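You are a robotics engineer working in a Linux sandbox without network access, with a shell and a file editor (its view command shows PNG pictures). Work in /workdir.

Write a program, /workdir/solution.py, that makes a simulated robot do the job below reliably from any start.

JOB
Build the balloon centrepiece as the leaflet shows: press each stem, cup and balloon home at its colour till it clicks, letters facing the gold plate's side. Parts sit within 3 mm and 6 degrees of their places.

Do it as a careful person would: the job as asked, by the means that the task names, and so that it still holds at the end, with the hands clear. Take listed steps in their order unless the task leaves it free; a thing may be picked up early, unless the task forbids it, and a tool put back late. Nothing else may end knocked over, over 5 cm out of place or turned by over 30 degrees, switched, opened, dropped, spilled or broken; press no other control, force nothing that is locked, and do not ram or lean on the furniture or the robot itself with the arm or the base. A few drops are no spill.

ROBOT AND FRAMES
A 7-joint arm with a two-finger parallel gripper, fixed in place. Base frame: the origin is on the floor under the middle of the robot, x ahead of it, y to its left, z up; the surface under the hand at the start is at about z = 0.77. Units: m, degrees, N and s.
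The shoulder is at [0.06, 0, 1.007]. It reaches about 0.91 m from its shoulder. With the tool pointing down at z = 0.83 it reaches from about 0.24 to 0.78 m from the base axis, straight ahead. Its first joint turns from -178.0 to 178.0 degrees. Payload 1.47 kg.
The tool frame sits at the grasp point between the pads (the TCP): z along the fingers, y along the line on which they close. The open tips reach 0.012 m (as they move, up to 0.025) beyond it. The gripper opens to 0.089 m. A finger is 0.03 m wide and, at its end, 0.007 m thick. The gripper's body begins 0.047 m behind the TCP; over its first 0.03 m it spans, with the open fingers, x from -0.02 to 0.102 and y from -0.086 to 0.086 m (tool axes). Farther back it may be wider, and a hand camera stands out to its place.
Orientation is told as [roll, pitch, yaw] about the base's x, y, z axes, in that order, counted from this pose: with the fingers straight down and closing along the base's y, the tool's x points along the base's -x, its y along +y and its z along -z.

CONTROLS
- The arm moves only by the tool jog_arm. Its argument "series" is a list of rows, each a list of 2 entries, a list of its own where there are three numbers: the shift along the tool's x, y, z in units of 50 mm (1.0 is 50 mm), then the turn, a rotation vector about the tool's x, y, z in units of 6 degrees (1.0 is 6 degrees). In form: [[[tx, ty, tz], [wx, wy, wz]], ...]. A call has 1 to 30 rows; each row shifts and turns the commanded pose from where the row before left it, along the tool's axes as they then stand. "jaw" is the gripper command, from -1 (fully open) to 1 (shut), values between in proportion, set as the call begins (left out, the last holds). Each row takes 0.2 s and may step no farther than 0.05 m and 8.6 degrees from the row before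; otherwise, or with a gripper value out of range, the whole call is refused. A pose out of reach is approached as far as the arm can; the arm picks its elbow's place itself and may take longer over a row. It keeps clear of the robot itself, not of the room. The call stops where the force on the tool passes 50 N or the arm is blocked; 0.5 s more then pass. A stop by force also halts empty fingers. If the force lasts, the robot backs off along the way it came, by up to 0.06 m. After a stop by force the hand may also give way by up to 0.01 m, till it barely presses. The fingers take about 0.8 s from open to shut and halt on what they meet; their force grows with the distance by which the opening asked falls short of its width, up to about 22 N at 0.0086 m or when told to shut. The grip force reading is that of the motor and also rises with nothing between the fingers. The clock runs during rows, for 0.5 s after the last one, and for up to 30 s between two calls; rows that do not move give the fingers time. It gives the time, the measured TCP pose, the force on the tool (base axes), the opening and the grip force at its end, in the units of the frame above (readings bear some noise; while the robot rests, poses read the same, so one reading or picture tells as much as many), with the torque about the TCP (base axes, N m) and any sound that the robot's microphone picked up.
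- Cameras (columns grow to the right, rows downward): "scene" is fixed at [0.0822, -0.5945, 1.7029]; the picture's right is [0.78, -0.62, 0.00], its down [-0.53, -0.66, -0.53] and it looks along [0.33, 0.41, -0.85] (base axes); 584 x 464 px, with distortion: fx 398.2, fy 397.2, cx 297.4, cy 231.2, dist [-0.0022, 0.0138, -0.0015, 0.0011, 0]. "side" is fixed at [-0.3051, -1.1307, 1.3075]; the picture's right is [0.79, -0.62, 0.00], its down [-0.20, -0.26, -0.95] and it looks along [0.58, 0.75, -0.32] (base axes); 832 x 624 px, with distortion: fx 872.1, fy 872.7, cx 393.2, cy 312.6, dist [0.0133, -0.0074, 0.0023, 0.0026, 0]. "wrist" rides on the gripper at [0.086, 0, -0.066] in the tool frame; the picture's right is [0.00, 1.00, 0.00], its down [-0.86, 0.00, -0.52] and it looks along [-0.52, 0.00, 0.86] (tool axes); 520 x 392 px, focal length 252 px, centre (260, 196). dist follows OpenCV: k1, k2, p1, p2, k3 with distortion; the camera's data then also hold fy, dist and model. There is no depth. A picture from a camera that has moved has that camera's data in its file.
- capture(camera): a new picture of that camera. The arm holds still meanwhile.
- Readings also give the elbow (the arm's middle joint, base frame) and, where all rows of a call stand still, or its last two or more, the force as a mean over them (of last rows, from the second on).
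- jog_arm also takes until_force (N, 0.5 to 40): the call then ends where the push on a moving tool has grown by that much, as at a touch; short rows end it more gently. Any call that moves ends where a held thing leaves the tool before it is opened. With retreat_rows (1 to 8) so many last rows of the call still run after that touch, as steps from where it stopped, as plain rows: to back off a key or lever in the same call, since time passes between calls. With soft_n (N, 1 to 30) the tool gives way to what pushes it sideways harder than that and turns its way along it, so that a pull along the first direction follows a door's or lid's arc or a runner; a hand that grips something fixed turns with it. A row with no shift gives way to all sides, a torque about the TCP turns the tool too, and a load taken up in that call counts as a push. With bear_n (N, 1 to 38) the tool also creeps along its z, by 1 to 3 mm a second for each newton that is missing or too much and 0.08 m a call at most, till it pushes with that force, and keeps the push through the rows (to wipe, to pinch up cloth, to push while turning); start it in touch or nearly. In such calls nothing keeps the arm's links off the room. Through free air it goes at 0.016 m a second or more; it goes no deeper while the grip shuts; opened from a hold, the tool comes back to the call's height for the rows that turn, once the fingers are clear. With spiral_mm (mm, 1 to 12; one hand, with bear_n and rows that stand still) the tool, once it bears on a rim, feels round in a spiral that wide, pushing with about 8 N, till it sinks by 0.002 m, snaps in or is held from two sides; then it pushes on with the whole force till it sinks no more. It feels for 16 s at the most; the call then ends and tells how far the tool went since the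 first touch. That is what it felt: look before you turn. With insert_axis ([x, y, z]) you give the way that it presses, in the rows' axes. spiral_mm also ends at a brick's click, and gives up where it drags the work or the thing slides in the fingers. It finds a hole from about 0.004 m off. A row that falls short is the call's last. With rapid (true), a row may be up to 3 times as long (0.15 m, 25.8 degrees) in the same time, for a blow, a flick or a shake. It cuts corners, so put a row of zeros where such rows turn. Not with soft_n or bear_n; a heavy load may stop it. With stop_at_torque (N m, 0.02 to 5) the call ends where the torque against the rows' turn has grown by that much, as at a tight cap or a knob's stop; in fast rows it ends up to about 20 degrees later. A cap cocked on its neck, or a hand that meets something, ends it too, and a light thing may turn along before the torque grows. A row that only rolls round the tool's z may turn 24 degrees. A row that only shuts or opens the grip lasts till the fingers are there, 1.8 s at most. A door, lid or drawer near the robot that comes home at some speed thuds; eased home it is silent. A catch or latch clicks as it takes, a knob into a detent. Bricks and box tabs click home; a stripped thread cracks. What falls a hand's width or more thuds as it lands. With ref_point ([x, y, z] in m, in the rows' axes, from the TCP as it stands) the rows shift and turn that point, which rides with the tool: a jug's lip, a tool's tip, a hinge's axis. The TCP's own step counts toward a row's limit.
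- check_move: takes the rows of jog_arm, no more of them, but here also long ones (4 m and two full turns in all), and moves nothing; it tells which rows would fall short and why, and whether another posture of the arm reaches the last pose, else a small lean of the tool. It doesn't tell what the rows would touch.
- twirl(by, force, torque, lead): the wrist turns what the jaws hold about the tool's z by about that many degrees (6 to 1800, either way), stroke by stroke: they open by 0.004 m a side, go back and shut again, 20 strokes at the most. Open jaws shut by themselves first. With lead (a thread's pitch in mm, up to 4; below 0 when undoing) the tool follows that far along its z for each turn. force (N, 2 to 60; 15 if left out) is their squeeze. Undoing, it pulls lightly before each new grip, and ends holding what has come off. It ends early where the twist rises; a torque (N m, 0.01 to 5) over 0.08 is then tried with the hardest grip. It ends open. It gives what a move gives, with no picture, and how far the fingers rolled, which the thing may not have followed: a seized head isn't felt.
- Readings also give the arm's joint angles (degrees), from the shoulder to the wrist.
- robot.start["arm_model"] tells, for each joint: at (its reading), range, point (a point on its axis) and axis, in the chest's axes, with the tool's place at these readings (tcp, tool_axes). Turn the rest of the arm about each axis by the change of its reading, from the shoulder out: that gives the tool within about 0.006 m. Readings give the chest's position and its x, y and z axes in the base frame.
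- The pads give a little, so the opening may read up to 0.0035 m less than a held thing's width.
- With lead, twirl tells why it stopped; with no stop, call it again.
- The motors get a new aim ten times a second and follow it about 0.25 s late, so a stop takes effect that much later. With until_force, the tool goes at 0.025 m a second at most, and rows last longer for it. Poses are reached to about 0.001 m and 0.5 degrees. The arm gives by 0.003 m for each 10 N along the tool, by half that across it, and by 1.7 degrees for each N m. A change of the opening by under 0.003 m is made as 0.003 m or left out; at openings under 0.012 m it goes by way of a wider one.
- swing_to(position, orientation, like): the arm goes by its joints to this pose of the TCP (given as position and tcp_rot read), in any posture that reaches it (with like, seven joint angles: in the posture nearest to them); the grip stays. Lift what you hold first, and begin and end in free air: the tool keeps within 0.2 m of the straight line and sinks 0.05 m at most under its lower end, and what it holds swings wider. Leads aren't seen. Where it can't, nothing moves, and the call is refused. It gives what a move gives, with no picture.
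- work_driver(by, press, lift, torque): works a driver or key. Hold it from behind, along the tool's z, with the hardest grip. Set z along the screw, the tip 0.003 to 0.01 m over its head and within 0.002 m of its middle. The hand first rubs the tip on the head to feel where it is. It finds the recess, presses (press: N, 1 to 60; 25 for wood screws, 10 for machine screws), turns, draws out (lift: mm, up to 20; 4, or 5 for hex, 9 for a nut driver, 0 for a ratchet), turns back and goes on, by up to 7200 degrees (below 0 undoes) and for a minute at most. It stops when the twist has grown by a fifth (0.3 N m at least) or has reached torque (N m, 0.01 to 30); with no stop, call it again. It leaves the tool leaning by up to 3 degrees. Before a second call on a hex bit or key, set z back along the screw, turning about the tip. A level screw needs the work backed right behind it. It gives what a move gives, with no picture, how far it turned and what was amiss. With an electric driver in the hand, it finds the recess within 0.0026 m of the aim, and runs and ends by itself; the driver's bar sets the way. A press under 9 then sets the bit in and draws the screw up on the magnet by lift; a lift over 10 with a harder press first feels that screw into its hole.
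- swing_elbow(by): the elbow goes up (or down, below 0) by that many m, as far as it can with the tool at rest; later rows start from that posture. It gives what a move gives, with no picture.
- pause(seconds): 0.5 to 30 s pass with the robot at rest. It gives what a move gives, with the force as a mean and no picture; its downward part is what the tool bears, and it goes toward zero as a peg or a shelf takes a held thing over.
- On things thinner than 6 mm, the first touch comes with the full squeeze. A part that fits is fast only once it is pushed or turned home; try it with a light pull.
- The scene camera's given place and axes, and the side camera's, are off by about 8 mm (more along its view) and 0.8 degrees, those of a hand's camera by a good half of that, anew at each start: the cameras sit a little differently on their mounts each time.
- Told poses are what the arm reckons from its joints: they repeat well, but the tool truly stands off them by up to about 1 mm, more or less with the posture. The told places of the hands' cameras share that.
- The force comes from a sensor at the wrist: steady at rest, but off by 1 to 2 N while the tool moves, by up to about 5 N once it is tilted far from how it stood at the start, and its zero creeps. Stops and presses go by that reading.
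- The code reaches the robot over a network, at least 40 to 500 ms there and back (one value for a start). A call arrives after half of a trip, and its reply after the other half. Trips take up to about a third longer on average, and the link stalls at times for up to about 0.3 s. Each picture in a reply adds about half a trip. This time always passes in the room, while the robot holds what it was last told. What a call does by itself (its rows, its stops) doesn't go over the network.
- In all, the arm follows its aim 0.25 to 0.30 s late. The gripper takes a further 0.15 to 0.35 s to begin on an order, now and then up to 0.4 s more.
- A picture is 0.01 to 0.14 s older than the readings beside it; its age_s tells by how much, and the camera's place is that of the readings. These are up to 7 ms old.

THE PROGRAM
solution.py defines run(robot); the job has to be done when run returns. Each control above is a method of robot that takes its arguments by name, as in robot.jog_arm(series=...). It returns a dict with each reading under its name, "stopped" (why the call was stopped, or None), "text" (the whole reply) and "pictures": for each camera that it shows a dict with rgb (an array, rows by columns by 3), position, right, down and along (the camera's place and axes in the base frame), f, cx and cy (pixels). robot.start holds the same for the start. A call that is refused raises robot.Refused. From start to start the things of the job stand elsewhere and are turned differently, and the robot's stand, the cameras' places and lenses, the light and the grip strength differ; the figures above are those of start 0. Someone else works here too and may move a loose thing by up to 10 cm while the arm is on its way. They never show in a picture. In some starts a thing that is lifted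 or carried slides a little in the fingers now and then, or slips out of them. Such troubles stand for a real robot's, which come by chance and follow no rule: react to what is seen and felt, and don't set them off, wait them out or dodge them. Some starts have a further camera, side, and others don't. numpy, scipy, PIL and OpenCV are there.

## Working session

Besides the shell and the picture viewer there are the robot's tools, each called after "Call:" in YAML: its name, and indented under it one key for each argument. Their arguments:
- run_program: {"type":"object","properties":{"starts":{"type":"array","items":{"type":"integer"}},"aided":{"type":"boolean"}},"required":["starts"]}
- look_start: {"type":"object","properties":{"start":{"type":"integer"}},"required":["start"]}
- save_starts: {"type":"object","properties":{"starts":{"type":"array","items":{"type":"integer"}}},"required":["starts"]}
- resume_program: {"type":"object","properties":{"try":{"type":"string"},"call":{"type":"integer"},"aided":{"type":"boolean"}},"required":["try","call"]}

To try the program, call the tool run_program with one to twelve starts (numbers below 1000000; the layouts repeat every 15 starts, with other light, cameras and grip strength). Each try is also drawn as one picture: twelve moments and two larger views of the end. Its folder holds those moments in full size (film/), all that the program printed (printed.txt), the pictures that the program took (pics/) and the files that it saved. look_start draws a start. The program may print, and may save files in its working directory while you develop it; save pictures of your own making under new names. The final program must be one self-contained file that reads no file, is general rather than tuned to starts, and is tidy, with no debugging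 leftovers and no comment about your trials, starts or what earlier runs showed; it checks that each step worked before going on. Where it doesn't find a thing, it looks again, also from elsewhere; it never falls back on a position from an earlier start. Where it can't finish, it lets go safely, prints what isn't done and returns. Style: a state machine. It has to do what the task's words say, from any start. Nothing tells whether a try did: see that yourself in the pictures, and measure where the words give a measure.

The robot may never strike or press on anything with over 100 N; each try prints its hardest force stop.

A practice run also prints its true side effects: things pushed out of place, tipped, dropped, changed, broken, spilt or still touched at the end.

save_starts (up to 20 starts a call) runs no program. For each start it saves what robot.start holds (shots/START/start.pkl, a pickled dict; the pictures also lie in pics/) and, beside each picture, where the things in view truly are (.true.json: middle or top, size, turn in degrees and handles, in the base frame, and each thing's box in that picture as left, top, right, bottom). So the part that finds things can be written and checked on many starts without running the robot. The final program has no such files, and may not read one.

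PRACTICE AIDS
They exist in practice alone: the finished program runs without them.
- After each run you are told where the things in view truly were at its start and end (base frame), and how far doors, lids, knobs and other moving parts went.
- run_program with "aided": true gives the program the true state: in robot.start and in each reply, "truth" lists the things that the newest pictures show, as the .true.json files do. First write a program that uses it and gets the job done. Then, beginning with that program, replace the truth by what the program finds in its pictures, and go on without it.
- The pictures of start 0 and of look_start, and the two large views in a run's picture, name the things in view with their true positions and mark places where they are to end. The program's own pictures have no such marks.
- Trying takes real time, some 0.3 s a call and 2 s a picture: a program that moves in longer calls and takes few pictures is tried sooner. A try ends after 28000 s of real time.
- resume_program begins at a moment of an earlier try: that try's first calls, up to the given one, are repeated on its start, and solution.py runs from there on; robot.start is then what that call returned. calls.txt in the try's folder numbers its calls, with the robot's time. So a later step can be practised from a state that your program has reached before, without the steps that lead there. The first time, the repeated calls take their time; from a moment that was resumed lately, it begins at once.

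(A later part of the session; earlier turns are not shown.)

Call:
run_program:
  starts: [40015,40016,40017,40005,40006,40007,40008,40009,40010,40011,40012,40013]
  aided: false

```text
start 40015: the program ran to its end; ended at 1377 s after 630 calls; force stops 0; side effects: none; picture: runs/032_start40015/film.png
truly, at the start (base frame, m): balloon weight middle [0.507, -0.111, 0.787], turned -103.0 degrees; pink balloon stem middle [0.511, 0.246, 0.808], turned -86.0 degrees; orange balloon stem middle [0.519, 0.126, 0.831], turned -86.0 degrees; teal balloon stem middle [0.508, 0.286, 0.853], turned -86.0 degrees; purple balloon stem middle [0.513, 0.206, 0.831], turned -86.0 degrees; blue balloon stem middle [0.516, 0.166, 0.808], turned -86.0 degrees; pink balloon cup middle [0.477, 0.152, 0.788], turned -90.0 degrees; orange balloon cup middle [0.43, 0.306, 0.786], turned 32.0 degrees; teal balloon cup middle [0.381, 0.094, 0.786], turned -164.0 degrees; purple balloon cup middle [0.421, 0.24, 0.796], turned -86.0 degrees; blue balloon cup middle [0.424, 0.2, 0.796], turned -86.0 degrees; pink foil balloon middle [0.547, -0.378, 0.832], turned -84.0 degrees; orange foil balloon middle [0.43, -0.551, 0.793], turned 29.0 degrees; teal foil balloon middle [0.557, -0.477, 0.832], turned -84.0 degrees; purple foil balloon middle [0.435, -0.401, 0.812], turned 107.0 degrees; blue foil balloon middle [0.468, -0.441, 0.832], turned -103.0 degrees
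truly, at the end (base frame, m): balloon weight middle [0.507, -0.111, 0.787], turned -103.0 degrees; pink balloon stem middle [0.541, 0.042, 0.817], turned -107.0 degrees; orange balloon stem middle [0.524, -0.035, 0.839], turned -108.0 degrees; teal balloon stem middle [0.507, -0.111, 0.862], turned -147.0 degrees; purple balloon stem middle [0.49, -0.187, 0.839], turned -131.0 degrees; blue balloon stem middle [0.473, -0.263, 0.817], turned -133.0 degrees; pink balloon cup middle [0.541, 0.042, 0.85], turned 100.0 degrees; orange balloon cup middle [0.524, -0.035, 0.895], turned 176.0 degrees; teal balloon cup middle [0.507, -0.111, 0.94], turned 39.0 degrees; purple balloon cup middle [0.49, -0.187, 0.895], turned -139.0 degrees; blue balloon cup middle [0.473, -0.263, 0.85], turned -157.0 degrees; pink foil balloon middle [0.541, 0.042, 0.902], turned -103.0 degrees; orange foil balloon middle [0.524, -0.035, 0.947], turned -103.0 degrees; teal foil balloon middle [0.507, -0.111, 0.992], turned -104.0 degrees; purple foil balloon middle [0.49, -0.187, 0.947], turned -103.0 degrees; blue foil balloon middle [0.473, -0.263, 0.902], turned 77.0 degrees
blue stem is home
purple stem is home
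teal stem is home
pink stem is home
orange stem is home
purple cup is home
blue cup is home
pink cup is home
teal cup is home
orange cup is home
pink balloon is home
blue balloon is home
purple balloon is home
orange balloon is home
teal balloon is home
The centrepiece is built.

start 40016: the program ran to its end; ended at 1583 s after 810 calls; force stops 0; side effects: none; picture: runs/032_start40016/film.png
truly, at the start (base frame, m): balloon weight middle [0.511, -0.119, 0.787], turned -100.0 degrees; pink balloon stem middle [0.505, 0.247, 0.808], turned -88.0 degrees; orange balloon stem middle [0.508, 0.127, 0.831], turned -88.0 degrees; teal balloon stem middle [0.504, 0.287, 0.853], turned -88.0 degrees; purple balloon stem middle [0.506, 0.207, 0.831], turned -88.0 degrees; blue balloon stem middle [0.467, 0.147, 0.785], turned 143.0 degrees; pink balloon cup middle [0.417, 0.164, 0.796], turned -88.0 degrees; orange balloon cup middle [0.366, 0.327, 0.78], turned 127.0 degrees; teal balloon cup middle [0.418, 0.124, 0.796], turned -88.0 degrees; purple balloon cup middle [0.415, 0.244, 0.796], turned -88.0 degrees; blue balloon cup middle [0.416, 0.204, 0.796], turned -88.0 degrees; pink foil balloon middle [0.55, -0.574, 0.794], turned -78.0 degrees; orange foil balloon middle [0.36, -0.489, 0.832], turned -92.0 degrees; teal foil balloon middle [0.485, -0.555, 0.792], turned 8.0 degrees; purple foil balloon middle [0.363, -0.389, 0.832], turned -92.0 degrees; blue foil balloon middle [0.452, -0.442, 0.832], turned -92.0 degrees
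truly, at the end (base frame, m): balloon weight middle [0.511, -0.119, 0.787], turned -100.0 degrees; pink balloon stem middle [0.538, 0.035, 0.817], turned -119.0 degrees; orange balloon stem middle [0.524, -0.042, 0.839], turned -106.0 degrees; teal balloon stem middle [0.511, -0.119, 0.862], turned -131.0 degrees; purple balloon stem middle [0.497, -0.196, 0.839], turned -138.0 degrees; blue balloon stem middle [0.483, -0.273, 0.817], turned 172.0 degrees; pink balloon cup middle [0.538, 0.035, 0.85], turned -109.0 degrees; orange balloon cup middle [0.524, -0.042, 0.895], turned -22.0 degrees; teal balloon cup middle [0.511, -0.119, 0.94], turned -131.0 degrees; purple balloon cup middle [0.497, -0.196, 0.895], turned -148.0 degrees; blue balloon cup middle [0.483, -0.273, 0.85], turned -147.0 degrees; pink foil balloon middle [0.538, 0.035, 0.902], turned 79.0 degrees; orange foil balloon middle [0.524, -0.042, 0.947], turned -100.0 degrees; teal foil balloon middle [0.511, -0.119, 0.992], turned 79.0 degrees; purple foil balloon middle [0.497, -0.196, 0.947], turned -101.0 degrees; blue foil balloon middle [0.483, -0.273, 0.902], turned 80.0 degrees
purple stem is home
teal stem is home
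orange stem is home
pink stem is home
pick: the blue stem is not between the pads as it should be
blue stem is home
purple cup is home
teal cup is home
blue cup is home
pink cup is home
orange cup is home
blue balloon is home
pink balloon is home
purple balloon is home
orange balloon is home
teal balloon is home
The centrepiece is built.

start 40017: the program ran to its end; ended at 1402 s after 716 calls; force stops 0; side effects: none; picture: runs/032_start40017/film.png
truly, at the start (base frame, m): balloon weight middle [0.49, 0.09, 0.787], turned -92.0 degrees; pink balloon stem middle [0.498, 0.446, 0.808], turned -89.0 degrees; orange balloon stem middle [0.5, 0.326, 0.831], turned -89.0 degrees; teal balloon stem middle [0.497, 0.486, 0.853], turned -89.0 degrees; purple balloon stem middle [0.498, 0.406, 0.831], turned -89.0 degrees; blue balloon stem middle [0.446, 0.314, 0.784], turned -162.0 degrees; pink balloon cup middle [0.409, 0.364, 0.796], turned -89.0 degrees; orange balloon cup middle [0.407, 0.484, 0.796], turned -89.0 degrees; teal balloon cup middle [0.374, 0.301, 0.788], turned -172.0 degrees; purple balloon cup middle [0.408, 0.444, 0.796], turned -89.0 degrees; blue balloon cup middle [0.408, 0.404, 0.796], turned -89.0 degrees; pink foil balloon middle [0.553, -0.165, 0.832], turned -90.0 degrees; orange foil balloon middle [0.401, -0.349, 0.788], turned -17.0 degrees; teal foil balloon middle [0.602, -0.288, 0.79], turned 111.0 degrees; purple foil balloon middle [0.416, -0.11, 0.795], turned -36.0 degrees; blue foil balloon middle [0.464, -0.215, 0.832], turned -90.0 degrees
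truly, at the end (base frame, m): balloon weight middle [0.49, 0.09, 0.787], turned -92.0 degrees; pink balloon stem middle [0.497, 0.246, 0.817], turned -105.0 degrees; orange balloon stem middle [0.494, 0.168, 0.839], turned -102.0 degrees; teal balloon stem middle [0.49, 0.09, 0.862], turned -121.0 degrees; purple balloon stem middle [0.487, 0.013, 0.839], turned -134.0 degrees; blue balloon stem middle [0.484, -0.065, 0.817], turned -152.0 degrees; pink balloon cup middle [0.497, 0.246, 0.85], turned -112.0 degrees; orange balloon cup middle [0.494, 0.168, 0.895], turned -123.0 degrees; teal balloon cup middle [0.49, 0.09, 0.94], turned 102.0 degrees; purple balloon cup middle [0.487, 0.013, 0.895], turned -128.0 degrees; blue balloon cup middle [0.484, -0.065, 0.85], turned -143.0 degrees; pink foil balloon middle [0.497, 0.246, 0.902], turned 88.0 degrees; orange foil balloon middle [0.494, 0.168, 0.947], turned 88.0 degrees; teal foil balloon middle [0.49, 0.09, 0.992], turned 88.0 degrees; purple foil balloon middle [0.487, 0.013, 0.947], turned -92.0 degrees; blue foil balloon middle [0.484, -0.065, 0.902], turned -93.0 degrees
orange stem is home
purple stem is home
teal stem is home
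pink stem is home
seat: the hand ended 26 mm short (stopped in row 2: the force on the tool changed by as much as was asked; the commanded pose now lies on the row's line, as far along as the tool got)
seat: the hand ended 6 mm short (stopped in row 4: the force on the tool changed by as much as was asked; the commanded pose now lies on the row's line, as far along as the tool got)
seat: the hand ended 8 mm short (stopped in row 4: the force on the tool changed by as much as was asked; the commanded pose now lies on the row's line, as far along as the tool got)
blue stem is home
blue cup is home
pink cup is home
purple cup is home
orange cup is home
teal cup is home
blue balloon is home
pink balloon is home
purple balloon is home
orange balloon is home
teal balloon is home
The centrepiece is built.

start 40005: the program ran to its end; ended at 1286 s after 735 calls; force stops 0; side effects: none; picture: runs/032_start40005/film.png
truly, at the start (base frame, m): balloon weight middle [0.504, -0.076, 0.787], turned -86.0 degrees; pink balloon stem middle [0.407, 0.281, 0.785], turned 34.0 degrees; orange balloon stem middle [0.457, 0.17, 0.831], turned -90.0 degrees; teal balloon stem middle [0.457, 0.33, 0.853], turned -90.0 degrees; purple balloon stem middle [0.457, 0.25, 0.831], turned -90.0 degrees; blue balloon stem middle [0.513, 0.21, 0.777], turned 161.0 degrees; pink balloon cup middle [0.367, 0.21, 0.796], turned -90.0 degrees; orange balloon cup middle [0.305, 0.357, 0.78], turned 154.0 degrees; teal balloon cup middle [0.374, 0.139, 0.786], turned -104.0 degrees; purple balloon cup middle [0.367, 0.29, 0.796], turned -90.0 degrees; blue balloon cup middle [0.367, 0.25, 0.796], turned -90.0 degrees; pink foil balloon middle [0.548, -0.457, 0.793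], turned 130.0 degrees; orange foil balloon middle [0.366, -0.512, 0.79], turned -8.0 degrees; teal foil balloon middle [0.641, -0.452, 0.788], turned 23.0 degrees; purple foil balloon middle [0.341, -0.267, 0.788], turned -147.0 degrees; blue foil balloon middle [0.41, -0.394, 0.832], turned -87.0 degrees
truly, at the end (base frame, m): balloon weight middle [0.504, -0.076, 0.787], turned -86.0 degrees; pink balloon stem middle [0.494, 0.079, 0.817], turned 91.0 degrees; orange balloon stem middle [0.499, 0.002, 0.839], turned -113.0 degrees; teal balloon stem middle [0.504, -0.076, 0.862], turned -146.0 degrees; purple balloon stem middle [0.509, -0.154, 0.839], turned -148.0 degrees; blue balloon stem middle [0.515, -0.232, 0.817], turned -12.0 degrees; pink balloon cup middle [0.494, 0.079, 0.85], turned -111.0 degrees; orange balloon cup middle [0.499, 0.002, 0.895], turned -24.0 degrees; teal balloon cup middle [0.504, -0.076, 0.94], turned 99.0 degrees; purple balloon cup middle [0.509, -0.154, 0.895], turned -152.0 degrees; blue balloon cup middle [0.515, -0.232, 0.85], turned -154.0 degrees; pink foil balloon middle [0.494, 0.079, 0.902], turned 93.0 degrees; orange foil balloon middle [0.499, 0.002, 0.947], turned 94.0 degrees; teal foil balloon middle [0.504, -0.076, 0.992], turned 92.0 degrees; purple foil balloon middle [0.509, -0.154, 0.947], turned 92.0 degrees; blue foil balloon middle [0.515, -0.232, 0.902], turned -86.0 degrees
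purple stem is home
teal stem is home
orange stem is home
blue stem is home
pink stem is home
purple cup is home
pink cup is home
blue cup is home
orange cup is home
teal cup is home
blue balloon is home
pink balloon is home
purple balloon is home
orange balloon is home
teal balloon is home
The centrepiece is built.

start 40006: the program ran to its end; ended at 1372 s after 707 calls; force stops 0; side effects: none; picture: runs/032_start40006/film.png
truly, at the start (base frame, m): balloon weight middle [0.454, -0.117, 0.787], turned -81.0 degrees; pink balloon stem middle [0.464, 0.274, 0.808], turned -75.0 degrees; orange balloon stem middle [0.494, 0.158, 0.831], turned -75.0 degrees; teal balloon stem middle [0.454, 0.312, 0.853], turned -75.0 degrees; purple balloon stem middle [0.474, 0.235, 0.831], turned -75.0 degrees; blue balloon stem middle [0.434, 0.161, 0.785], turned 122.0 degrees; pink balloon cup middle [0.397, 0.174, 0.796], turned -75.0 degrees; orange balloon cup middle [0.367, 0.29, 0.796], turned -75.0 degrees; teal balloon cup middle [0.407, 0.135, 0.796], turned -75.0 degrees; purple balloon cup middle [0.377, 0.251, 0.796], turned -75.0 degrees; blue balloon cup middle [0.387, 0.212, 0.796], turned -75.0 degrees; pink foil balloon middle [0.495, -0.383, 0.832], turned -89.0 degrees; orange foil balloon middle [0.39, -0.55, 0.791], turned 9.0 degrees; teal foil balloon middle [0.735, -0.43, 0.788], turned -160.0 degrees; purple foil balloon middle [0.35, -0.349, 0.803], turned -167.0 degrees; blue foil balloon middle [0.406, -0.435, 0.832], turned -89.0 degrees
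truly, at the end (base frame, m): balloon weight middle [0.454, -0.117, 0.787], turned -81.0 degrees; pink balloon stem middle [0.431, 0.037, 0.817], turned -104.0 degrees; orange balloon stem middle [0.443, -0.04, 0.839], turned -108.0 degrees; teal balloon stem middle [0.454, -0.117, 0.862], turned -138.0 degrees; purple balloon stem middle [0.466, -0.195, 0.839], turned -125.0 degrees; blue balloon stem middle [0.478, -0.272, 0.817], turned -171.0 degrees; pink balloon cup middle [0.431, 0.037, 0.85], turned -102.0 degrees; orange balloon cup middle [0.443, -0.04, 0.895], turned -124.0 degrees; teal balloon cup middle [0.454, -0.117, 0.94], turned -117.0 degrees; purple balloon cup middle [0.466, -0.195, 0.895], turned -148.0 degrees; blue balloon cup middle [0.478, -0.272, 0.85], turned -143.0 degrees; pink foil balloon middle [0.431, 0.037, 0.902], turned -82.0 degrees; orange foil balloon middle [0.443, -0.04, 0.947], turned -81.0 degrees; teal foil balloon middle [0.454, -0.117, 0.992], turned 97.0 degrees; purple foil balloon middle [0.466, -0.195, 0.947], turned -79.0 degrees; blue foil balloon middle [0.478, -0.272, 0.902], turned 99.0 degrees
teal stem is home
orange stem is home
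purple stem is home
pink stem is home
blue stem is home
teal cup is home
blue cup is home
orange cup is home
purple cup is home
pink cup is home
pink balloon is home
blue balloon is home
orange balloon is home
purple balloon is home
teal balloon is home
The centrepiece is built.

start 40007: the program ran to its end; ended at 1270 s after 730 calls; force stops 0; side effects: none; picture: runs/032_start40007/film.png
truly, at the start (base frame, m): balloon weight middle [0.658, 0.016, 0.787], turned -76.0 degrees; pink balloon stem middle [0.622, 0.404, 0.785], turned 168.0 degrees; orange balloon stem middle [0.657, 0.27, 0.831], turned -90.0 degrees; teal balloon stem middle [0.657, 0.43, 0.853], turned -90.0 degrees; purple balloon stem middle [0.657, 0.35, 0.831], turned -90.0 degrees; blue balloon stem middle [0.605, 0.275, 0.785], turned -141.0 degrees; pink balloon cup middle [0.532, 0.308, 0.788], turned 157.0 degrees; orange balloon cup middle [0.549, 0.447, 0.786], turned -16.0 degrees; teal balloon cup middle [0.565, 0.216, 0.78], turned -90.0 degrees; purple balloon cup middle [0.522, 0.388, 0.785], turned -152.0 degrees; blue balloon cup middle [0.567, 0.35, 0.796], turned -90.0 degrees; pink foil balloon middle [0.689, -0.243, 0.832], turned -89.0 degrees; orange foil balloon middle [0.506, -0.348, 0.832], turned -89.0 degrees; teal foil balloon middle [0.824, -0.389, 0.788], turned 15.0 degrees; purple foil balloon middle [0.505, -0.248, 0.832], turned -89.0 degrees; blue foil balloon middle [0.655, -0.254, 0.821], turned -62.0 degrees
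truly, at the end (base frame, m): balloon weight middle [0.658, 0.016, 0.787], turned -76.0 degrees; pink balloon stem middle [0.619, 0.167, 0.817], turned 162.0 degrees; orange balloon stem middle [0.639, 0.092, 0.839], turned -109.0 degrees; teal balloon stem middle [0.658, 0.016, 0.862], turned -157.0 degrees; purple balloon stem middle [0.678, -0.06, 0.839], turned -134.0 degrees; blue balloon stem middle [0.697, -0.135, 0.817], turned 178.0 degrees; pink balloon cup middle [0.619, 0.167, 0.85], turned 128.0 degrees; orange balloon cup middle [0.639, 0.092, 0.895], turned 157.0 degrees; teal balloon cup middle [0.658, 0.016, 0.94], turned -25.0 degrees; purple balloon cup middle [0.678, -0.06, 0.895], turned 162.0 degrees; blue balloon cup middle [0.697, -0.135, 0.85], turned -144.0 degrees; pink foil balloon middle [0.619, 0.167, 0.902], turned -76.0 degrees; orange foil balloon middle [0.639, 0.092, 0.947], turned -77.0 degrees; teal foil balloon middle [0.658, 0.016, 0.992], turned 105.0 degrees; purple foil balloon middle [0.678, -0.06, 0.947], turned 103.0 degrees; blue foil balloon middle [0.697, -0.135, 0.902], turned 105.0 degrees
purple stem is home
orange stem is home
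teal stem is home
blue stem is home
pink stem is home
blue cup is home
purple cup is home
teal cup is home
pink cup is home
orange cup is home
pink balloon is home
blue balloon is home
orange balloon is home
purple balloon is home
teal balloon is home
The centrepiece is built.

start 40008: the program ran to its end; ended at 1266 s after 693 calls; force stops 0; side effects: none; picture: runs/032_start40008/film.png
truly, at the start (base frame, m): balloon weight middle [0.494, -0.024, 0.787], turned -88.0 degrees; pink balloon stem middle [0.488, 0.382, 0.777], turned 32.0 degrees; orange balloon stem middle [0.491, 0.263, 0.831], turned -67.0 degrees; teal balloon stem middle [0.427, 0.41, 0.853], turned -67.0 degrees; purple balloon stem middle [0.459, 0.336, 0.831], turned -67.0 degrees; blue balloon stem middle [0.449, 0.249, 0.785], turned 147.0 degrees; pink balloon cup middle [0.392, 0.264, 0.796], turned -67.0 degrees; orange balloon cup middle [0.301, 0.387, 0.785], turned 178.0 degrees; teal balloon cup middle [0.408, 0.227, 0.796], turned -67.0 degrees; purple balloon cup middle [0.361, 0.337, 0.796], turned -67.0 degrees; blue balloon cup middle [0.376, 0.301, 0.796], turned -67.0 degrees; pink foil balloon middle [0.485, -0.273, 0.832], turned -88.0 degrees; orange foil balloon middle [0.342, -0.455, 0.788], turned -38.0 degrees; teal foil balloon middle [0.582, -0.362, 0.788], turned 5.0 degrees; purple foil balloon middle [0.354, -0.347, 0.8], turned 41.0 degrees; blue foil balloon middle [0.489, -0.436, 0.793], turned 158.0 degrees
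truly, at the end (base frame, m): balloon weight middle [0.494, -0.024, 0.787], turned -88.0 degrees; pink balloon stem middle [0.488, 0.132, 0.817], turned -161.0 degrees; orange balloon stem middle [0.491, 0.054, 0.839], turned -93.0 degrees; teal balloon stem middle [0.494, -0.024, 0.862], turned -119.0 degrees; purple balloon stem middle [0.496, -0.102, 0.839], turned -109.0 degrees; blue balloon stem middle [0.499, -0.18, 0.817], turned 140.0 degrees; pink balloon cup middle [0.488, 0.132, 0.85], turned -86.0 degrees; orange balloon cup middle [0.491, 0.054, 0.895], turned -28.0 degrees; teal balloon cup middle [0.494, -0.024, 0.94], turned -110.0 degrees; purple balloon cup middle [0.496, -0.102, 0.895], turned -132.0 degrees; blue balloon cup middle [0.499, -0.18, 0.85], turned -128.0 degrees; pink foil balloon middle [0.488, 0.132, 0.902], turned 92.0 degrees; orange foil balloon middle [0.491, 0.054, 0.947], turned 92.0 degrees; teal foil balloon middle [0.494, -0.024, 0.992], turned 92.0 degrees; purple foil balloon middle [0.496, -0.102, 0.947], turned 92.0 degrees; blue foil balloon middle [0.499, -0.18, 0.902], turned -88.0 degrees
teal stem is home
purple stem is home
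orange stem is home
pink stem is home
blue stem is home
teal cup is home
pink cup is home
blue cup is home
purple cup is home
orange cup is home
pink balloon is home
blue balloon is home
orange balloon is home
purple balloon is home
teal balloon is home
The centrepiece is built.

start 40009: the program ran to its end; ended at 1383 s after 833 calls; force stops 0; side effects: none; picture: runs/032_start40009/film.png
truly, at the start (base frame, m): balloon weight middle [0.606, -0.106, 0.787], turned -93.0 degrees; pink balloon stem middle [0.643, 0.273, 0.777], turned 0.0 degrees; orange balloon stem middle [0.603, 0.131, 0.831], turned -86.0 degrees; teal balloon stem middle [0.592, 0.29, 0.853], turned -86.0 degrees; purple balloon stem middle [0.597, 0.211, 0.831], turned -86.0 degrees; blue balloon stem middle [0.569, 0.17, 0.785], turned 13.0 degrees; pink balloon cup middle [0.51, 0.165, 0.796], turned -86.0 degrees; orange balloon cup middle [0.478, 0.304, 0.787], turned 167.0 degrees; teal balloon cup middle [0.513, 0.125, 0.796], turned -86.0 degrees; purple balloon cup middle [0.505, 0.244, 0.796], turned -86.0 degrees; blue balloon cup middle [0.508, 0.205, 0.796], turned -86.0 degrees; pink foil balloon middle [0.647, -0.39, 0.832], turned -90.0 degrees; orange foil balloon middle [0.511, -0.551, 0.792], turned -20.0 degrees; teal foil balloon middle [0.601, -0.55, 0.793], turned -1.0 degrees; purple foil balloon middle [0.526, -0.436, 0.828], turned -105.0 degrees; blue foil balloon middle [0.562, -0.441, 0.832], turned -96.0 degrees
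truly, at the end (base frame, m): balloon weight middle [0.606, -0.106, 0.787], turned -93.0 degrees; pink balloon stem middle [0.614, 0.05, 0.817], turned -126.0 degrees; orange balloon stem middle [0.61, -0.028, 0.839], turned -104.0 degrees; teal balloon stem middle [0.606, -0.106, 0.862], turned -127.0 degrees; purple balloon stem middle [0.602, -0.184, 0.839], turned -131.0 degrees; blue balloon stem middle [0.598, -0.262, 0.817], turned -124.0 degrees; pink balloon cup middle [0.614, 0.05, 0.85], turned -105.0 degrees; orange balloon cup middle [0.61, -0.028, 0.895], turned 103.0 degrees; teal balloon cup middle [0.606, -0.106, 0.94], turned -120.0 degrees; purple balloon cup middle [0.602, -0.184, 0.895], turned -139.0 degrees; blue balloon cup middle [0.598, -0.262, 0.85], turned -144.0 degrees; pink foil balloon middle [0.614, 0.05, 0.902], turned -93.0 degrees; orange foil balloon middle [0.61, -0.028, 0.947], turned 88.0 degrees; teal foil balloon middle [0.606, -0.106, 0.992], turned 86.0 degrees; purple foil balloon middle [0.602, -0.184, 0.947], turned 86.0 degrees; blue foil balloon middle [0.598, -0.262, 0.902], turned -94.0 degrees
orange stem is home
purple stem is home
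teal stem is home
pink stem is home
choose: the hand cannot get at the blue stem
blue stem is home
blue cup is home
teal cup is home
pink cup is home
purple cup is home
orange cup is home
pink balloon is home
blue balloon is home
purple balloon is home
orange balloon is home
teal balloon is home
The centrepiece is built.

start 40010: the program ran to its end; ended at 1159 s after 676 calls; force stops 0; side effects: none; picture: runs/032_start40010/film.png
truly, at the start (base frame, m): balloon weight middle [0.656, 0.09, 0.787], turned -86.0 degrees; pink balloon stem middle [0.552, 0.452, 0.785], turned -2.0 degrees; orange balloon stem middle [0.618, 0.36, 0.831], turned -74.0 degrees; teal balloon stem middle [0.574, 0.514, 0.853], turned -74.0 degrees; purple balloon stem middle [0.596, 0.437, 0.831], turned -74.0 degrees; blue balloon stem middle [0.556, 0.403, 0.785], turned -58.0 degrees; pink balloon cup middle [0.52, 0.374, 0.796], turned -74.0 degrees; orange balloon cup middle [0.487, 0.489, 0.796], turned -74.0 degrees; teal balloon cup middle [0.545, 0.288, 0.78], turned -80.0 degrees; purple balloon cup middle [0.498, 0.451, 0.796], turned -74.0 degrees; blue balloon cup middle [0.509, 0.412, 0.796], turned -74.0 degrees; pink foil balloon middle [0.724, -0.316, 0.788], turned -24.0 degrees; orange foil balloon middle [0.464, -0.357, 0.791], turned 58.0 degrees; teal foil balloon middle [0.591, -0.352, 0.792], turned 4.0 degrees; purple foil balloon middle [0.511, -0.16, 0.805], turned -134.0 degrees; blue foil balloon middle [0.557, -0.24, 0.832], turned -90.0 degrees
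truly, at the end (base frame, m): balloon weight middle [0.656, 0.09, 0.787], turned -86.0 degrees; pink balloon stem middle [0.644, 0.246, 0.817], turned -160.0 degrees; orange balloon stem middle [0.65, 0.168, 0.839], turned -89.0 degrees; teal balloon stem middle [0.656, 0.09, 0.862], turned -139.0 degrees; purple balloon stem middle [0.662, 0.012, 0.839], turned -121.0 degrees; blue balloon stem middle [0.668, -0.065, 0.817], turned 180.0 degrees; pink balloon cup middle [0.644, 0.246, 0.85], turned -92.0 degrees; orange balloon cup middle [0.65, 0.168, 0.895], turned -110.0 degrees; teal balloon cup middle [0.656, 0.09, 0.94], turned 14.0 degrees; purple balloon cup middle [0.662, 0.012, 0.895], turned -115.0 degrees; blue balloon cup middle [0.668, -0.065, 0.85], turned -118.0 degrees; pink foil balloon middle [0.644, 0.246, 0.902], turned -86.0 degrees; orange foil balloon middle [0.65, 0.168, 0.947], turned 94.0 degrees; teal foil balloon middle [0.656, 0.09, 0.992], turned 95.0 degrees; purple foil balloon middle [0.662, 0.012, 0.947], turned -84.0 degrees; blue foil balloon middle [0.668, -0.065, 0.902], turned -86.0 degrees
teal stem is home
purple stem is home
orange stem is home
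blue stem is home
pink stem is home
pink cup is home
purple cup is home
blue cup is home
orange cup is home
teal cup is home
blue balloon is home
pink balloon is home
purple balloon is home
orange balloon is home
teal balloon is home
The centrepiece is built.

start 40011: the program ran to its end; ended at 1464 s after 761 calls; force stops 0; side effects: none; picture: runs/032_start40011/film.png
truly, at the start (base frame, m): balloon weight middle [0.638, -0.09, 0.787], turned -82.0 degrees; pink balloon stem middle [0.607, 0.29, 0.808], turned -90.0 degrees; orange balloon stem middle [0.607, 0.17, 0.831], turned -90.0 degrees; teal balloon stem middle [0.607, 0.33, 0.853], turned -90.0 degrees; purple balloon stem middle [0.607, 0.25, 0.831], turned -90.0 degrees; blue balloon stem middle [0.607, 0.21, 0.808], turned -90.0 degrees; pink balloon cup middle [0.568, 0.201, 0.788], turned 4.0 degrees; orange balloon cup middle [0.569, 0.38, 0.78], turned 90.0 degrees; teal balloon cup middle [0.489, 0.094, 0.78], turned 73.0 degrees; purple balloon cup middle [0.517, 0.29, 0.796], turned -90.0 degrees; blue balloon cup middle [0.517, 0.25, 0.796], turned -90.0 degrees; pink foil balloon middle [0.647, -0.34, 0.832], turned -90.0 degrees; orange foil balloon middle [0.494, -0.503, 0.791], turned -5.0 degrees; teal foil balloon middle [0.663, -0.515, 0.788], turned -137.0 degrees; purple foil balloon middle [0.467, -0.34, 0.832], turned -90.0 degrees; blue foil balloon middle [0.622, -0.408, 0.811], turned 103.0 degrees
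truly, at the end (base frame, m): balloon weight middle [0.638, -0.09, 0.787], turned -82.0 degrees; pink balloon stem middle [0.615, 0.065, 0.817], turned -120.0 degrees; orange balloon stem middle [0.626, -0.013, 0.839], turned -106.0 degrees; teal balloon stem middle [0.638, -0.09, 0.862], turned -132.0 degrees; purple balloon stem middle [0.649, -0.167, 0.839], turned -137.0 degrees; blue balloon stem middle [0.66, -0.244, 0.817], turned -128.0 degrees; pink balloon cup middle [0.615, 0.065, 0.85], turned 110.0 degrees; orange balloon cup middle [0.626, -0.013, 0.895], turned -9.0 degrees; teal balloon cup middle [0.638, -0.09, 0.94], turned 75.0 degrees; purple balloon cup middle [0.649, -0.167, 0.895], turned -135.0 degrees; blue balloon cup middle [0.66, -0.244, 0.85], turned -75.0 degrees; pink foil balloon middle [0.615, 0.065, 0.902], turned -81.0 degrees; orange foil balloon middle [0.626, -0.013, 0.947], turned 98.0 degrees; teal foil balloon middle [0.638, -0.09, 0.992], turned -84.0 degrees; purple foil balloon middle [0.649, -0.167, 0.947], turned 97.0 degrees; blue foil balloon middle [0.66, -0.244, 0.902], turned -83.0 degrees
purple stem is home
teal stem is home
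blue stem is home
orange stem is home
pink stem is home
blue cup is home
purple cup is home
orange cup is home
teal cup is home
pink cup is home
pink balloon is home
blue balloon is home
purple balloon is home
orange balloon is home
teal balloon is home
The centrepiece is built.

start 40012: the program ran to its end; ended at 1071 s after 562 calls; force stops 0; side effects: none; picture: runs/032_start40012/film.png
truly, at the start (base frame, m): balloon weight middle [0.595, -0.021, 0.787], turned -83.0 degrees; pink balloon stem middle [0.629, 0.374, 0.777], turned 165.0 degrees; orange balloon stem middle [0.587, 0.255, 0.831], turned -76.0 degrees; teal balloon stem middle [0.548, 0.411, 0.853], turned -76.0 degrees; purple balloon stem middle [0.568, 0.333, 0.831], turned -76.0 degrees; blue balloon stem middle [0.531, 0.278, 0.785], turned -2.0 degrees; pink balloon cup middle [0.49, 0.273, 0.796], turned -76.0 degrees; orange balloon cup middle [0.435, 0.394, 0.789], turned 6.0 degrees; teal balloon cup middle [0.518, 0.194, 0.78], turned -63.0 degrees; purple balloon cup middle [0.471, 0.35, 0.796], turned -76.0 degrees; blue balloon cup middle [0.48, 0.311, 0.796], turned -76.0 degrees; pink foil balloon middle [0.684, -0.313, 0.788], turned 29.0 degrees; orange foil balloon middle [0.424, -0.411, 0.832], turned -85.0 degrees; teal foil balloon middle [0.603, -0.396, 0.832], turned -85.0 degrees; purple foil balloon middle [0.416, -0.311, 0.832], turned -85.0 degrees; blue foil balloon middle [0.509, -0.353, 0.832], turned -85.0 degrees
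truly, at the end (base frame, m): balloon weight middle [0.595, -0.021, 0.787], turned -83.0 degrees; pink balloon stem middle [0.576, 0.134, 0.817], turned -94.0 degrees; orange balloon stem middle [0.585, 0.056, 0.839], turned -98.0 degrees; teal balloon stem middle [0.595, -0.021, 0.862], turned -117.0 degrees; purple balloon stem middle [0.605, -0.098, 0.839], turned -120.0 degrees; blue balloon stem middle [0.614, -0.176, 0.817], turned -173.0 degrees; pink balloon cup middle [0.576, 0.134, 0.85], turned -90.0 degrees; orange balloon cup middle [0.585, 0.056, 0.895], turned 169.0 degrees; teal balloon cup middle [0.595, -0.021, 0.94], turned -180.0 degrees; purple balloon cup middle [0.605, -0.098, 0.895], turned -124.0 degrees; blue balloon cup middle [0.614, -0.176, 0.85], turned -127.0 degrees; pink foil balloon middle [0.576, 0.134, 0.902], turned 96.0 degrees; orange foil balloon middle [0.585, 0.056, 0.947], turned -83.0 degrees; teal foil balloon middle [0.595, -0.021, 0.992], turned -84.0 degrees; purple foil balloon middle [0.605, -0.098, 0.947], turned -83.0 degrees; blue foil balloon middle [0.614, -0.176, 0.902], turned 97.0 degrees
purple stem is home
teal stem is home
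orange stem is home
pink stem is home
blue stem is home
pink cup is home
blue cup is home
purple cup is home
orange cup is home
teal cup is home
blue balloon is home
pink balloon is home
orange balloon is home
purple balloon is home
teal balloon is home
The centrepiece is built.

start 40013: the program ran to its end; ended at 1716 s after 774 calls; force stops 0; side effects: none; picture: runs/032_start40013/film.png
truly, at the start (base frame, m): balloon weight middle [0.432, -0.019, 0.787], turned -94.0 degrees; pink balloon stem middle [0.416, 0.349, 0.785], turned 144.0 degrees; orange balloon stem middle [0.45, 0.228, 0.831], turned -89.0 degrees; teal balloon stem middle [0.448, 0.388, 0.853], turned -89.0 degrees; purple balloon stem middle [0.449, 0.308, 0.831], turned -89.0 degrees; blue balloon stem middle [0.412, 0.285, 0.785], turned 179.0 degrees; pink balloon cup middle [0.359, 0.267, 0.796], turned -89.0 degrees; orange balloon cup middle [0.366, 0.419, 0.784], turned 92.0 degrees; teal balloon cup middle [0.343, 0.192, 0.786], turned -56.0 degrees; purple balloon cup middle [0.358, 0.347, 0.796], turned -89.0 degrees; blue balloon cup middle [0.359, 0.307, 0.796], turned -89.0 degrees; pink foil balloon middle [0.73, -0.323, 0.788], turned -52.0 degrees; orange foil balloon middle [0.278, -0.436, 0.79], turned -115.0 degrees; teal foil balloon middle [0.751, -0.445, 0.788], turned -19.0 degrees; purple foil balloon middle [0.283, -0.166, 0.788], turned 167.0 degrees; blue foil balloon middle [0.46, -0.305, 0.807], turned 4.0 degrees
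truly, at the end (base frame, m): balloon weight middle [0.432, -0.019, 0.787], turned -94.0 degrees; pink balloon stem middle [0.442, 0.137, 0.817], turned 73.0 degrees; orange balloon stem middle [0.437, 0.059, 0.839], turned -110.0 degrees; teal balloon stem middle [0.432, -0.019, 0.862], turned -138.0 degrees; purple balloon stem middle [0.426, -0.097, 0.839], turned -157.0 degrees; blue balloon stem middle [0.421, -0.174, 0.817], turned -93.0 degrees; pink balloon cup middle [0.442, 0.137, 0.85], turned -113.0 degrees; orange balloon cup middle [0.437, 0.059, 0.895], turned 81.0 degrees; teal balloon cup middle [0.432, -0.019, 0.94], turned 35.0 degrees; purple balloon cup middle [0.426, -0.097, 0.895], turned -121.0 degrees; blue balloon cup middle [0.421, -0.174, 0.85], turned -85.0 degrees; pink foil balloon middle [0.442, 0.137, 0.902], turned -95.0 degrees; orange foil balloon middle [0.437, 0.059, 0.947], turned -94.0 degrees; teal foil balloon middle [0.432, -0.019, 0.992], turned -94.0 degrees; purple foil balloon middle [0.426, -0.097, 0.947], turned -95.0 degrees; blue foil balloon middle [0.421, -0.174, 0.902], turned 86.0 degrees
purple stem is home
orange stem is home
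teal stem is home
blue stem is home
pink stem is home
purple cup is home
blue cup is home
pink cup is home
orange cup is home
teal cup is home
pink balloon is home
blue balloon is home
orange balloon is home
purple balloon is home
teal balloon is home
The centrepiece is built.
```

View /workdir/runs/032_start40015/film.png

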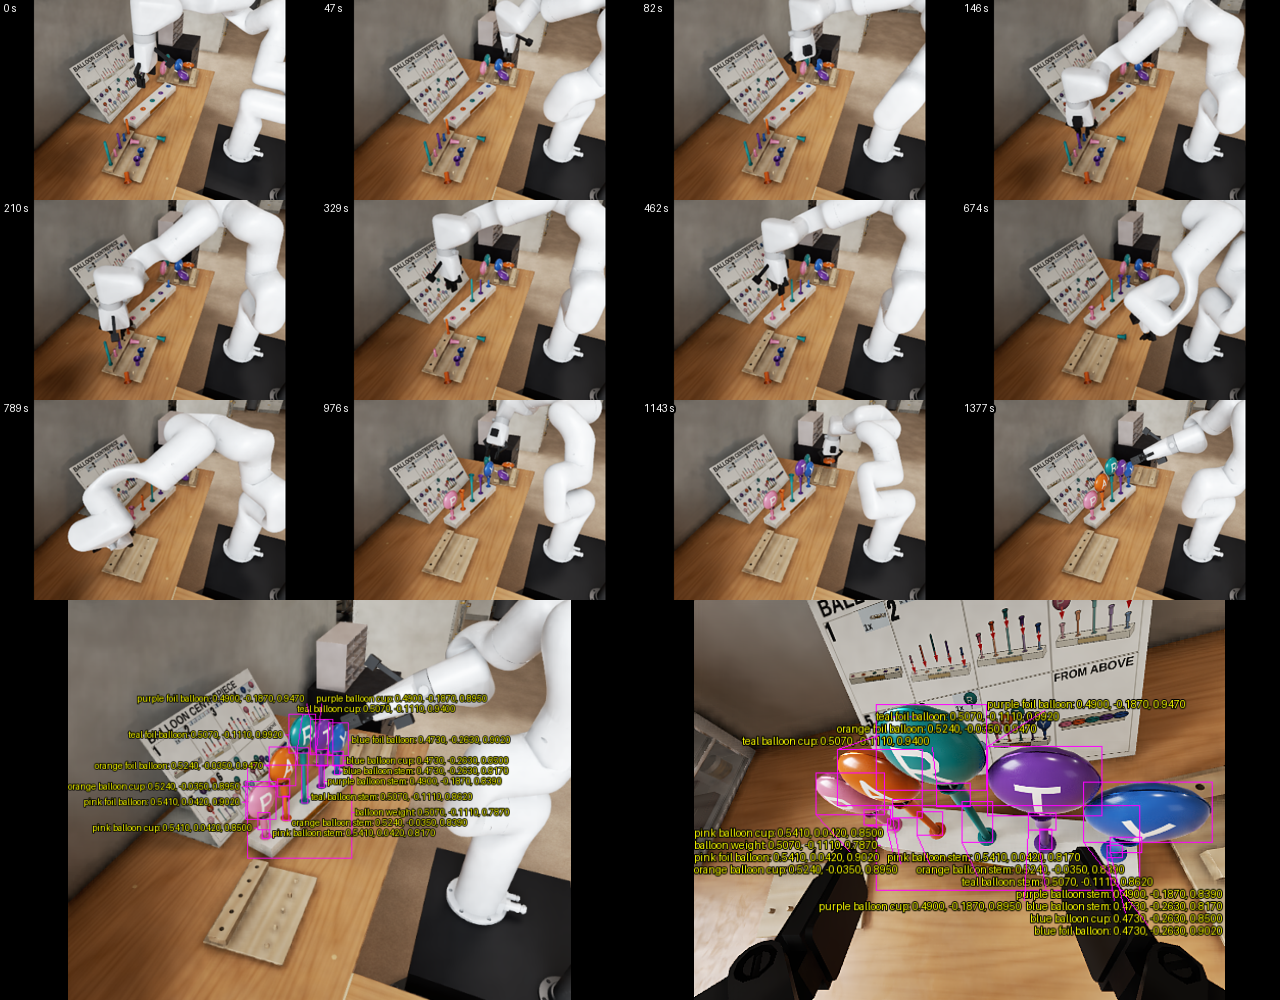

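```bash
cd /workdir && ls runs/032_start40015 runs/032_start40015/film | head -50; sed -n 1,140p src/20_parts.py
```

```text
runs/032_start40015:
calls.txt
film
film.png
pics
printed.txt
solution.py

runs/032_start40015/film:
00_0s.png
01_47s.png
02_82s.png
03_146s.png
04_210s.png
05_329s.png
06_462s.png
07_674s.png
08_789s.png
09_976s.png
10_1143s.png
11_1377s.png

# ---------------------------------------------------------------------------------------------------
# The kit.  A part's z axis runs from its foot to its top, and its origin is the middle of a stem, of a
# cup's rim or of a balloon's body.  A balloon is thin along its y axis.  The weight's origin is the
# middle of its top, and its x axis runs from the pink hole to the blue one.
# ---------------------------------------------------------------------------------------------------

PINK, ORANGE, TEAL, PURPLE, BLUE, WHITE, DARK, OTHER = range(8)
COLOURS = ("pink", "orange", "teal", "purple", "blue")
WEIGHT_SIZE = np.array([0.36, 0.072, 0.034])
HOLE_PITCH, DISC_RADIUS = 0.078, 0.0137
STEM_LENGTHS = (0.055, 0.100, 0.145, 0.100, 0.055)
LENS = np.array([0.0421, 0.0187, 0.0421])
STROKE = 6.6 * MM
BOWL = [(-15, -20), (-15, 19.5), (1, 19.5), (9, 17), (12, 9), (9, 1.2), (1, -1.5), (-15, -1.5)]
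LETTERS = ([BOWL],
           [[(-14.3, -19.7), (0, 20), (14.3, -19.7)], [(-9.8, -7.3), (9.8, -7.3)]],
           [BOWL, [(-2, -1.5), (14, -19.7)]],
           [[(-16, 19.5), (16, 19.5)], [(0, 19.5), (0, -20)]],
           [[(-14.3, 19.3), (0, -0.5), (14.3, 19.3)], [(0, -0.5), (0, -20)]])


def rings(*profile):
    """The corners of a convex turned piece, from (height, radius) pairs in millimetres."""
    return np.vstack([circle(32) * radius * 1.003 + UP * height for height, radius in profile]) * MM


def on_faces(flat):
    """Points of a drawing as they lie on a balloon's two faces."""
    bulge = LENS[1] * np.sqrt(1 - np.sum(flat ** 2, 1) / LENS[0] ** 2) + 0.2 * MM
    front = np.c_[flat[:, 0], -bulge, flat[:, 1]]
    return np.vstack([front, front * [-1, -1, 1]])


def letter_edges(lines):
    """Points on the edges of a letter's strokes, a step along each edge, and a step out of the stroke."""
    strokes = [np.array(ends) * MM for line in lines for ends in zip(line, line[1:])]
    found = []
    for index, (a, b) in enumerate(strokes):
        left = unit(b - a)[::-1] * [-1, 1] * STROKE / 2
        corners = [a + left, b + left, b - left, a - left, a + left]
        for start, end in zip(corners, corners[1:]):
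            count, along = int(norm(end - start) / (2.1 * MM)), unit(end - start)
            points = start + np.outer(np.arange(count) + 0.5, end - start) / count
            beyond = points + along[::-1] * [-1, 1] * 1.5 * MM
            keep = np.ones(count, bool)
            for c, d in strokes[:index] + strokes[index + 1:]:
                nearest = c + np.outer(np.clip((beyond - c) @ (d - c) / norm(d - c) ** 2, 0, 1), d - c)
                keep &= norm(beyond - nearest, axis=1) > STROKE / 2 + 0.8 * MM
            found.append(np.c_[points, points + along * 0.3 * MM, beyond][keep])
    found = np.vstack(found)
    return on_faces(found[:, :2]), on_faces(found[:, 2:4]), on_faces(found[:, 4:])


class Shape:
    """Convex pieces with their colours; a balloon also has a lens of some colour, with a letter on it."""

    def __init__(self, pieces, lens=None, letter=None):
        self.pieces, self.lens, self.letter = pieces, lens, letter


def stem_shape(colour):
    top = STEM_LENGTHS[colour] / 2 / MM
    return Shape([(rings((-top, 2.7), (1.5 - top, 3.6), (15 - top, 3.6)), colour),
                  (rings((15 - top, 7.4), (19.5 - top, 7.4)), colour),
                  (rings((19.5 - top, 5), (top - 1.5, 5), (top, 4)), colour)])


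def cup_shape(colour):
    return Shape([(rings((-36.1, 8.65), (-11, 8.85)), colour),
                  (rings((-11, 8.85), (-1.1, 14.1), (0, 14.1)), colour)])


def balloon_shape(colour):
    return Shape([(rings((-66, 2.7), (-64.5, 3.7), (-46, 3.7)), WHITE),
                  (rings((-46, 3.9), (-41, 4.6)), colour)], colour, letter_edges(LETTERS[colour]))


def hole(colour):
    return EX * (colour - 2) * HOLE_PITCH


DISCS = Shape([(rings((0, DISC_RADIUS / MM)) + hole(colour), colour) for colour in range(5)])
```

```bash
cd /workdir && python - <<'E'
import glob
from PIL import Image, ImageDraw
ds=sorted(glob.glob('runs/032_start*'))
W,H=520,392
m=Image.new('RGB',(W*4,H*3))
for i,d in enumerate(ds):
    p=sorted(glob.glob(d+'/pics/*wrist.png'),key=lambda s:int(s.split('/')[-1].split('_')[0]))
    im=Image.open(p[-1]).convert('RGB'); ImageDraw.Draw(im).text((5,5),d[-5:],fill=(255,255,0))
    m.paste(im,((i%4)*W,(i//4)*H))
m.save('tmp/end032.png')
E
cmp solution.py runs/032_start40015/solution.py && echo same; grep -h "call\|jog" runs/032_start40017/calls.txt | head -3
```

```text
same
74 119.0 s jog_arm
78 125.9 s jog_arm
79 127.4 s jog_arm
```

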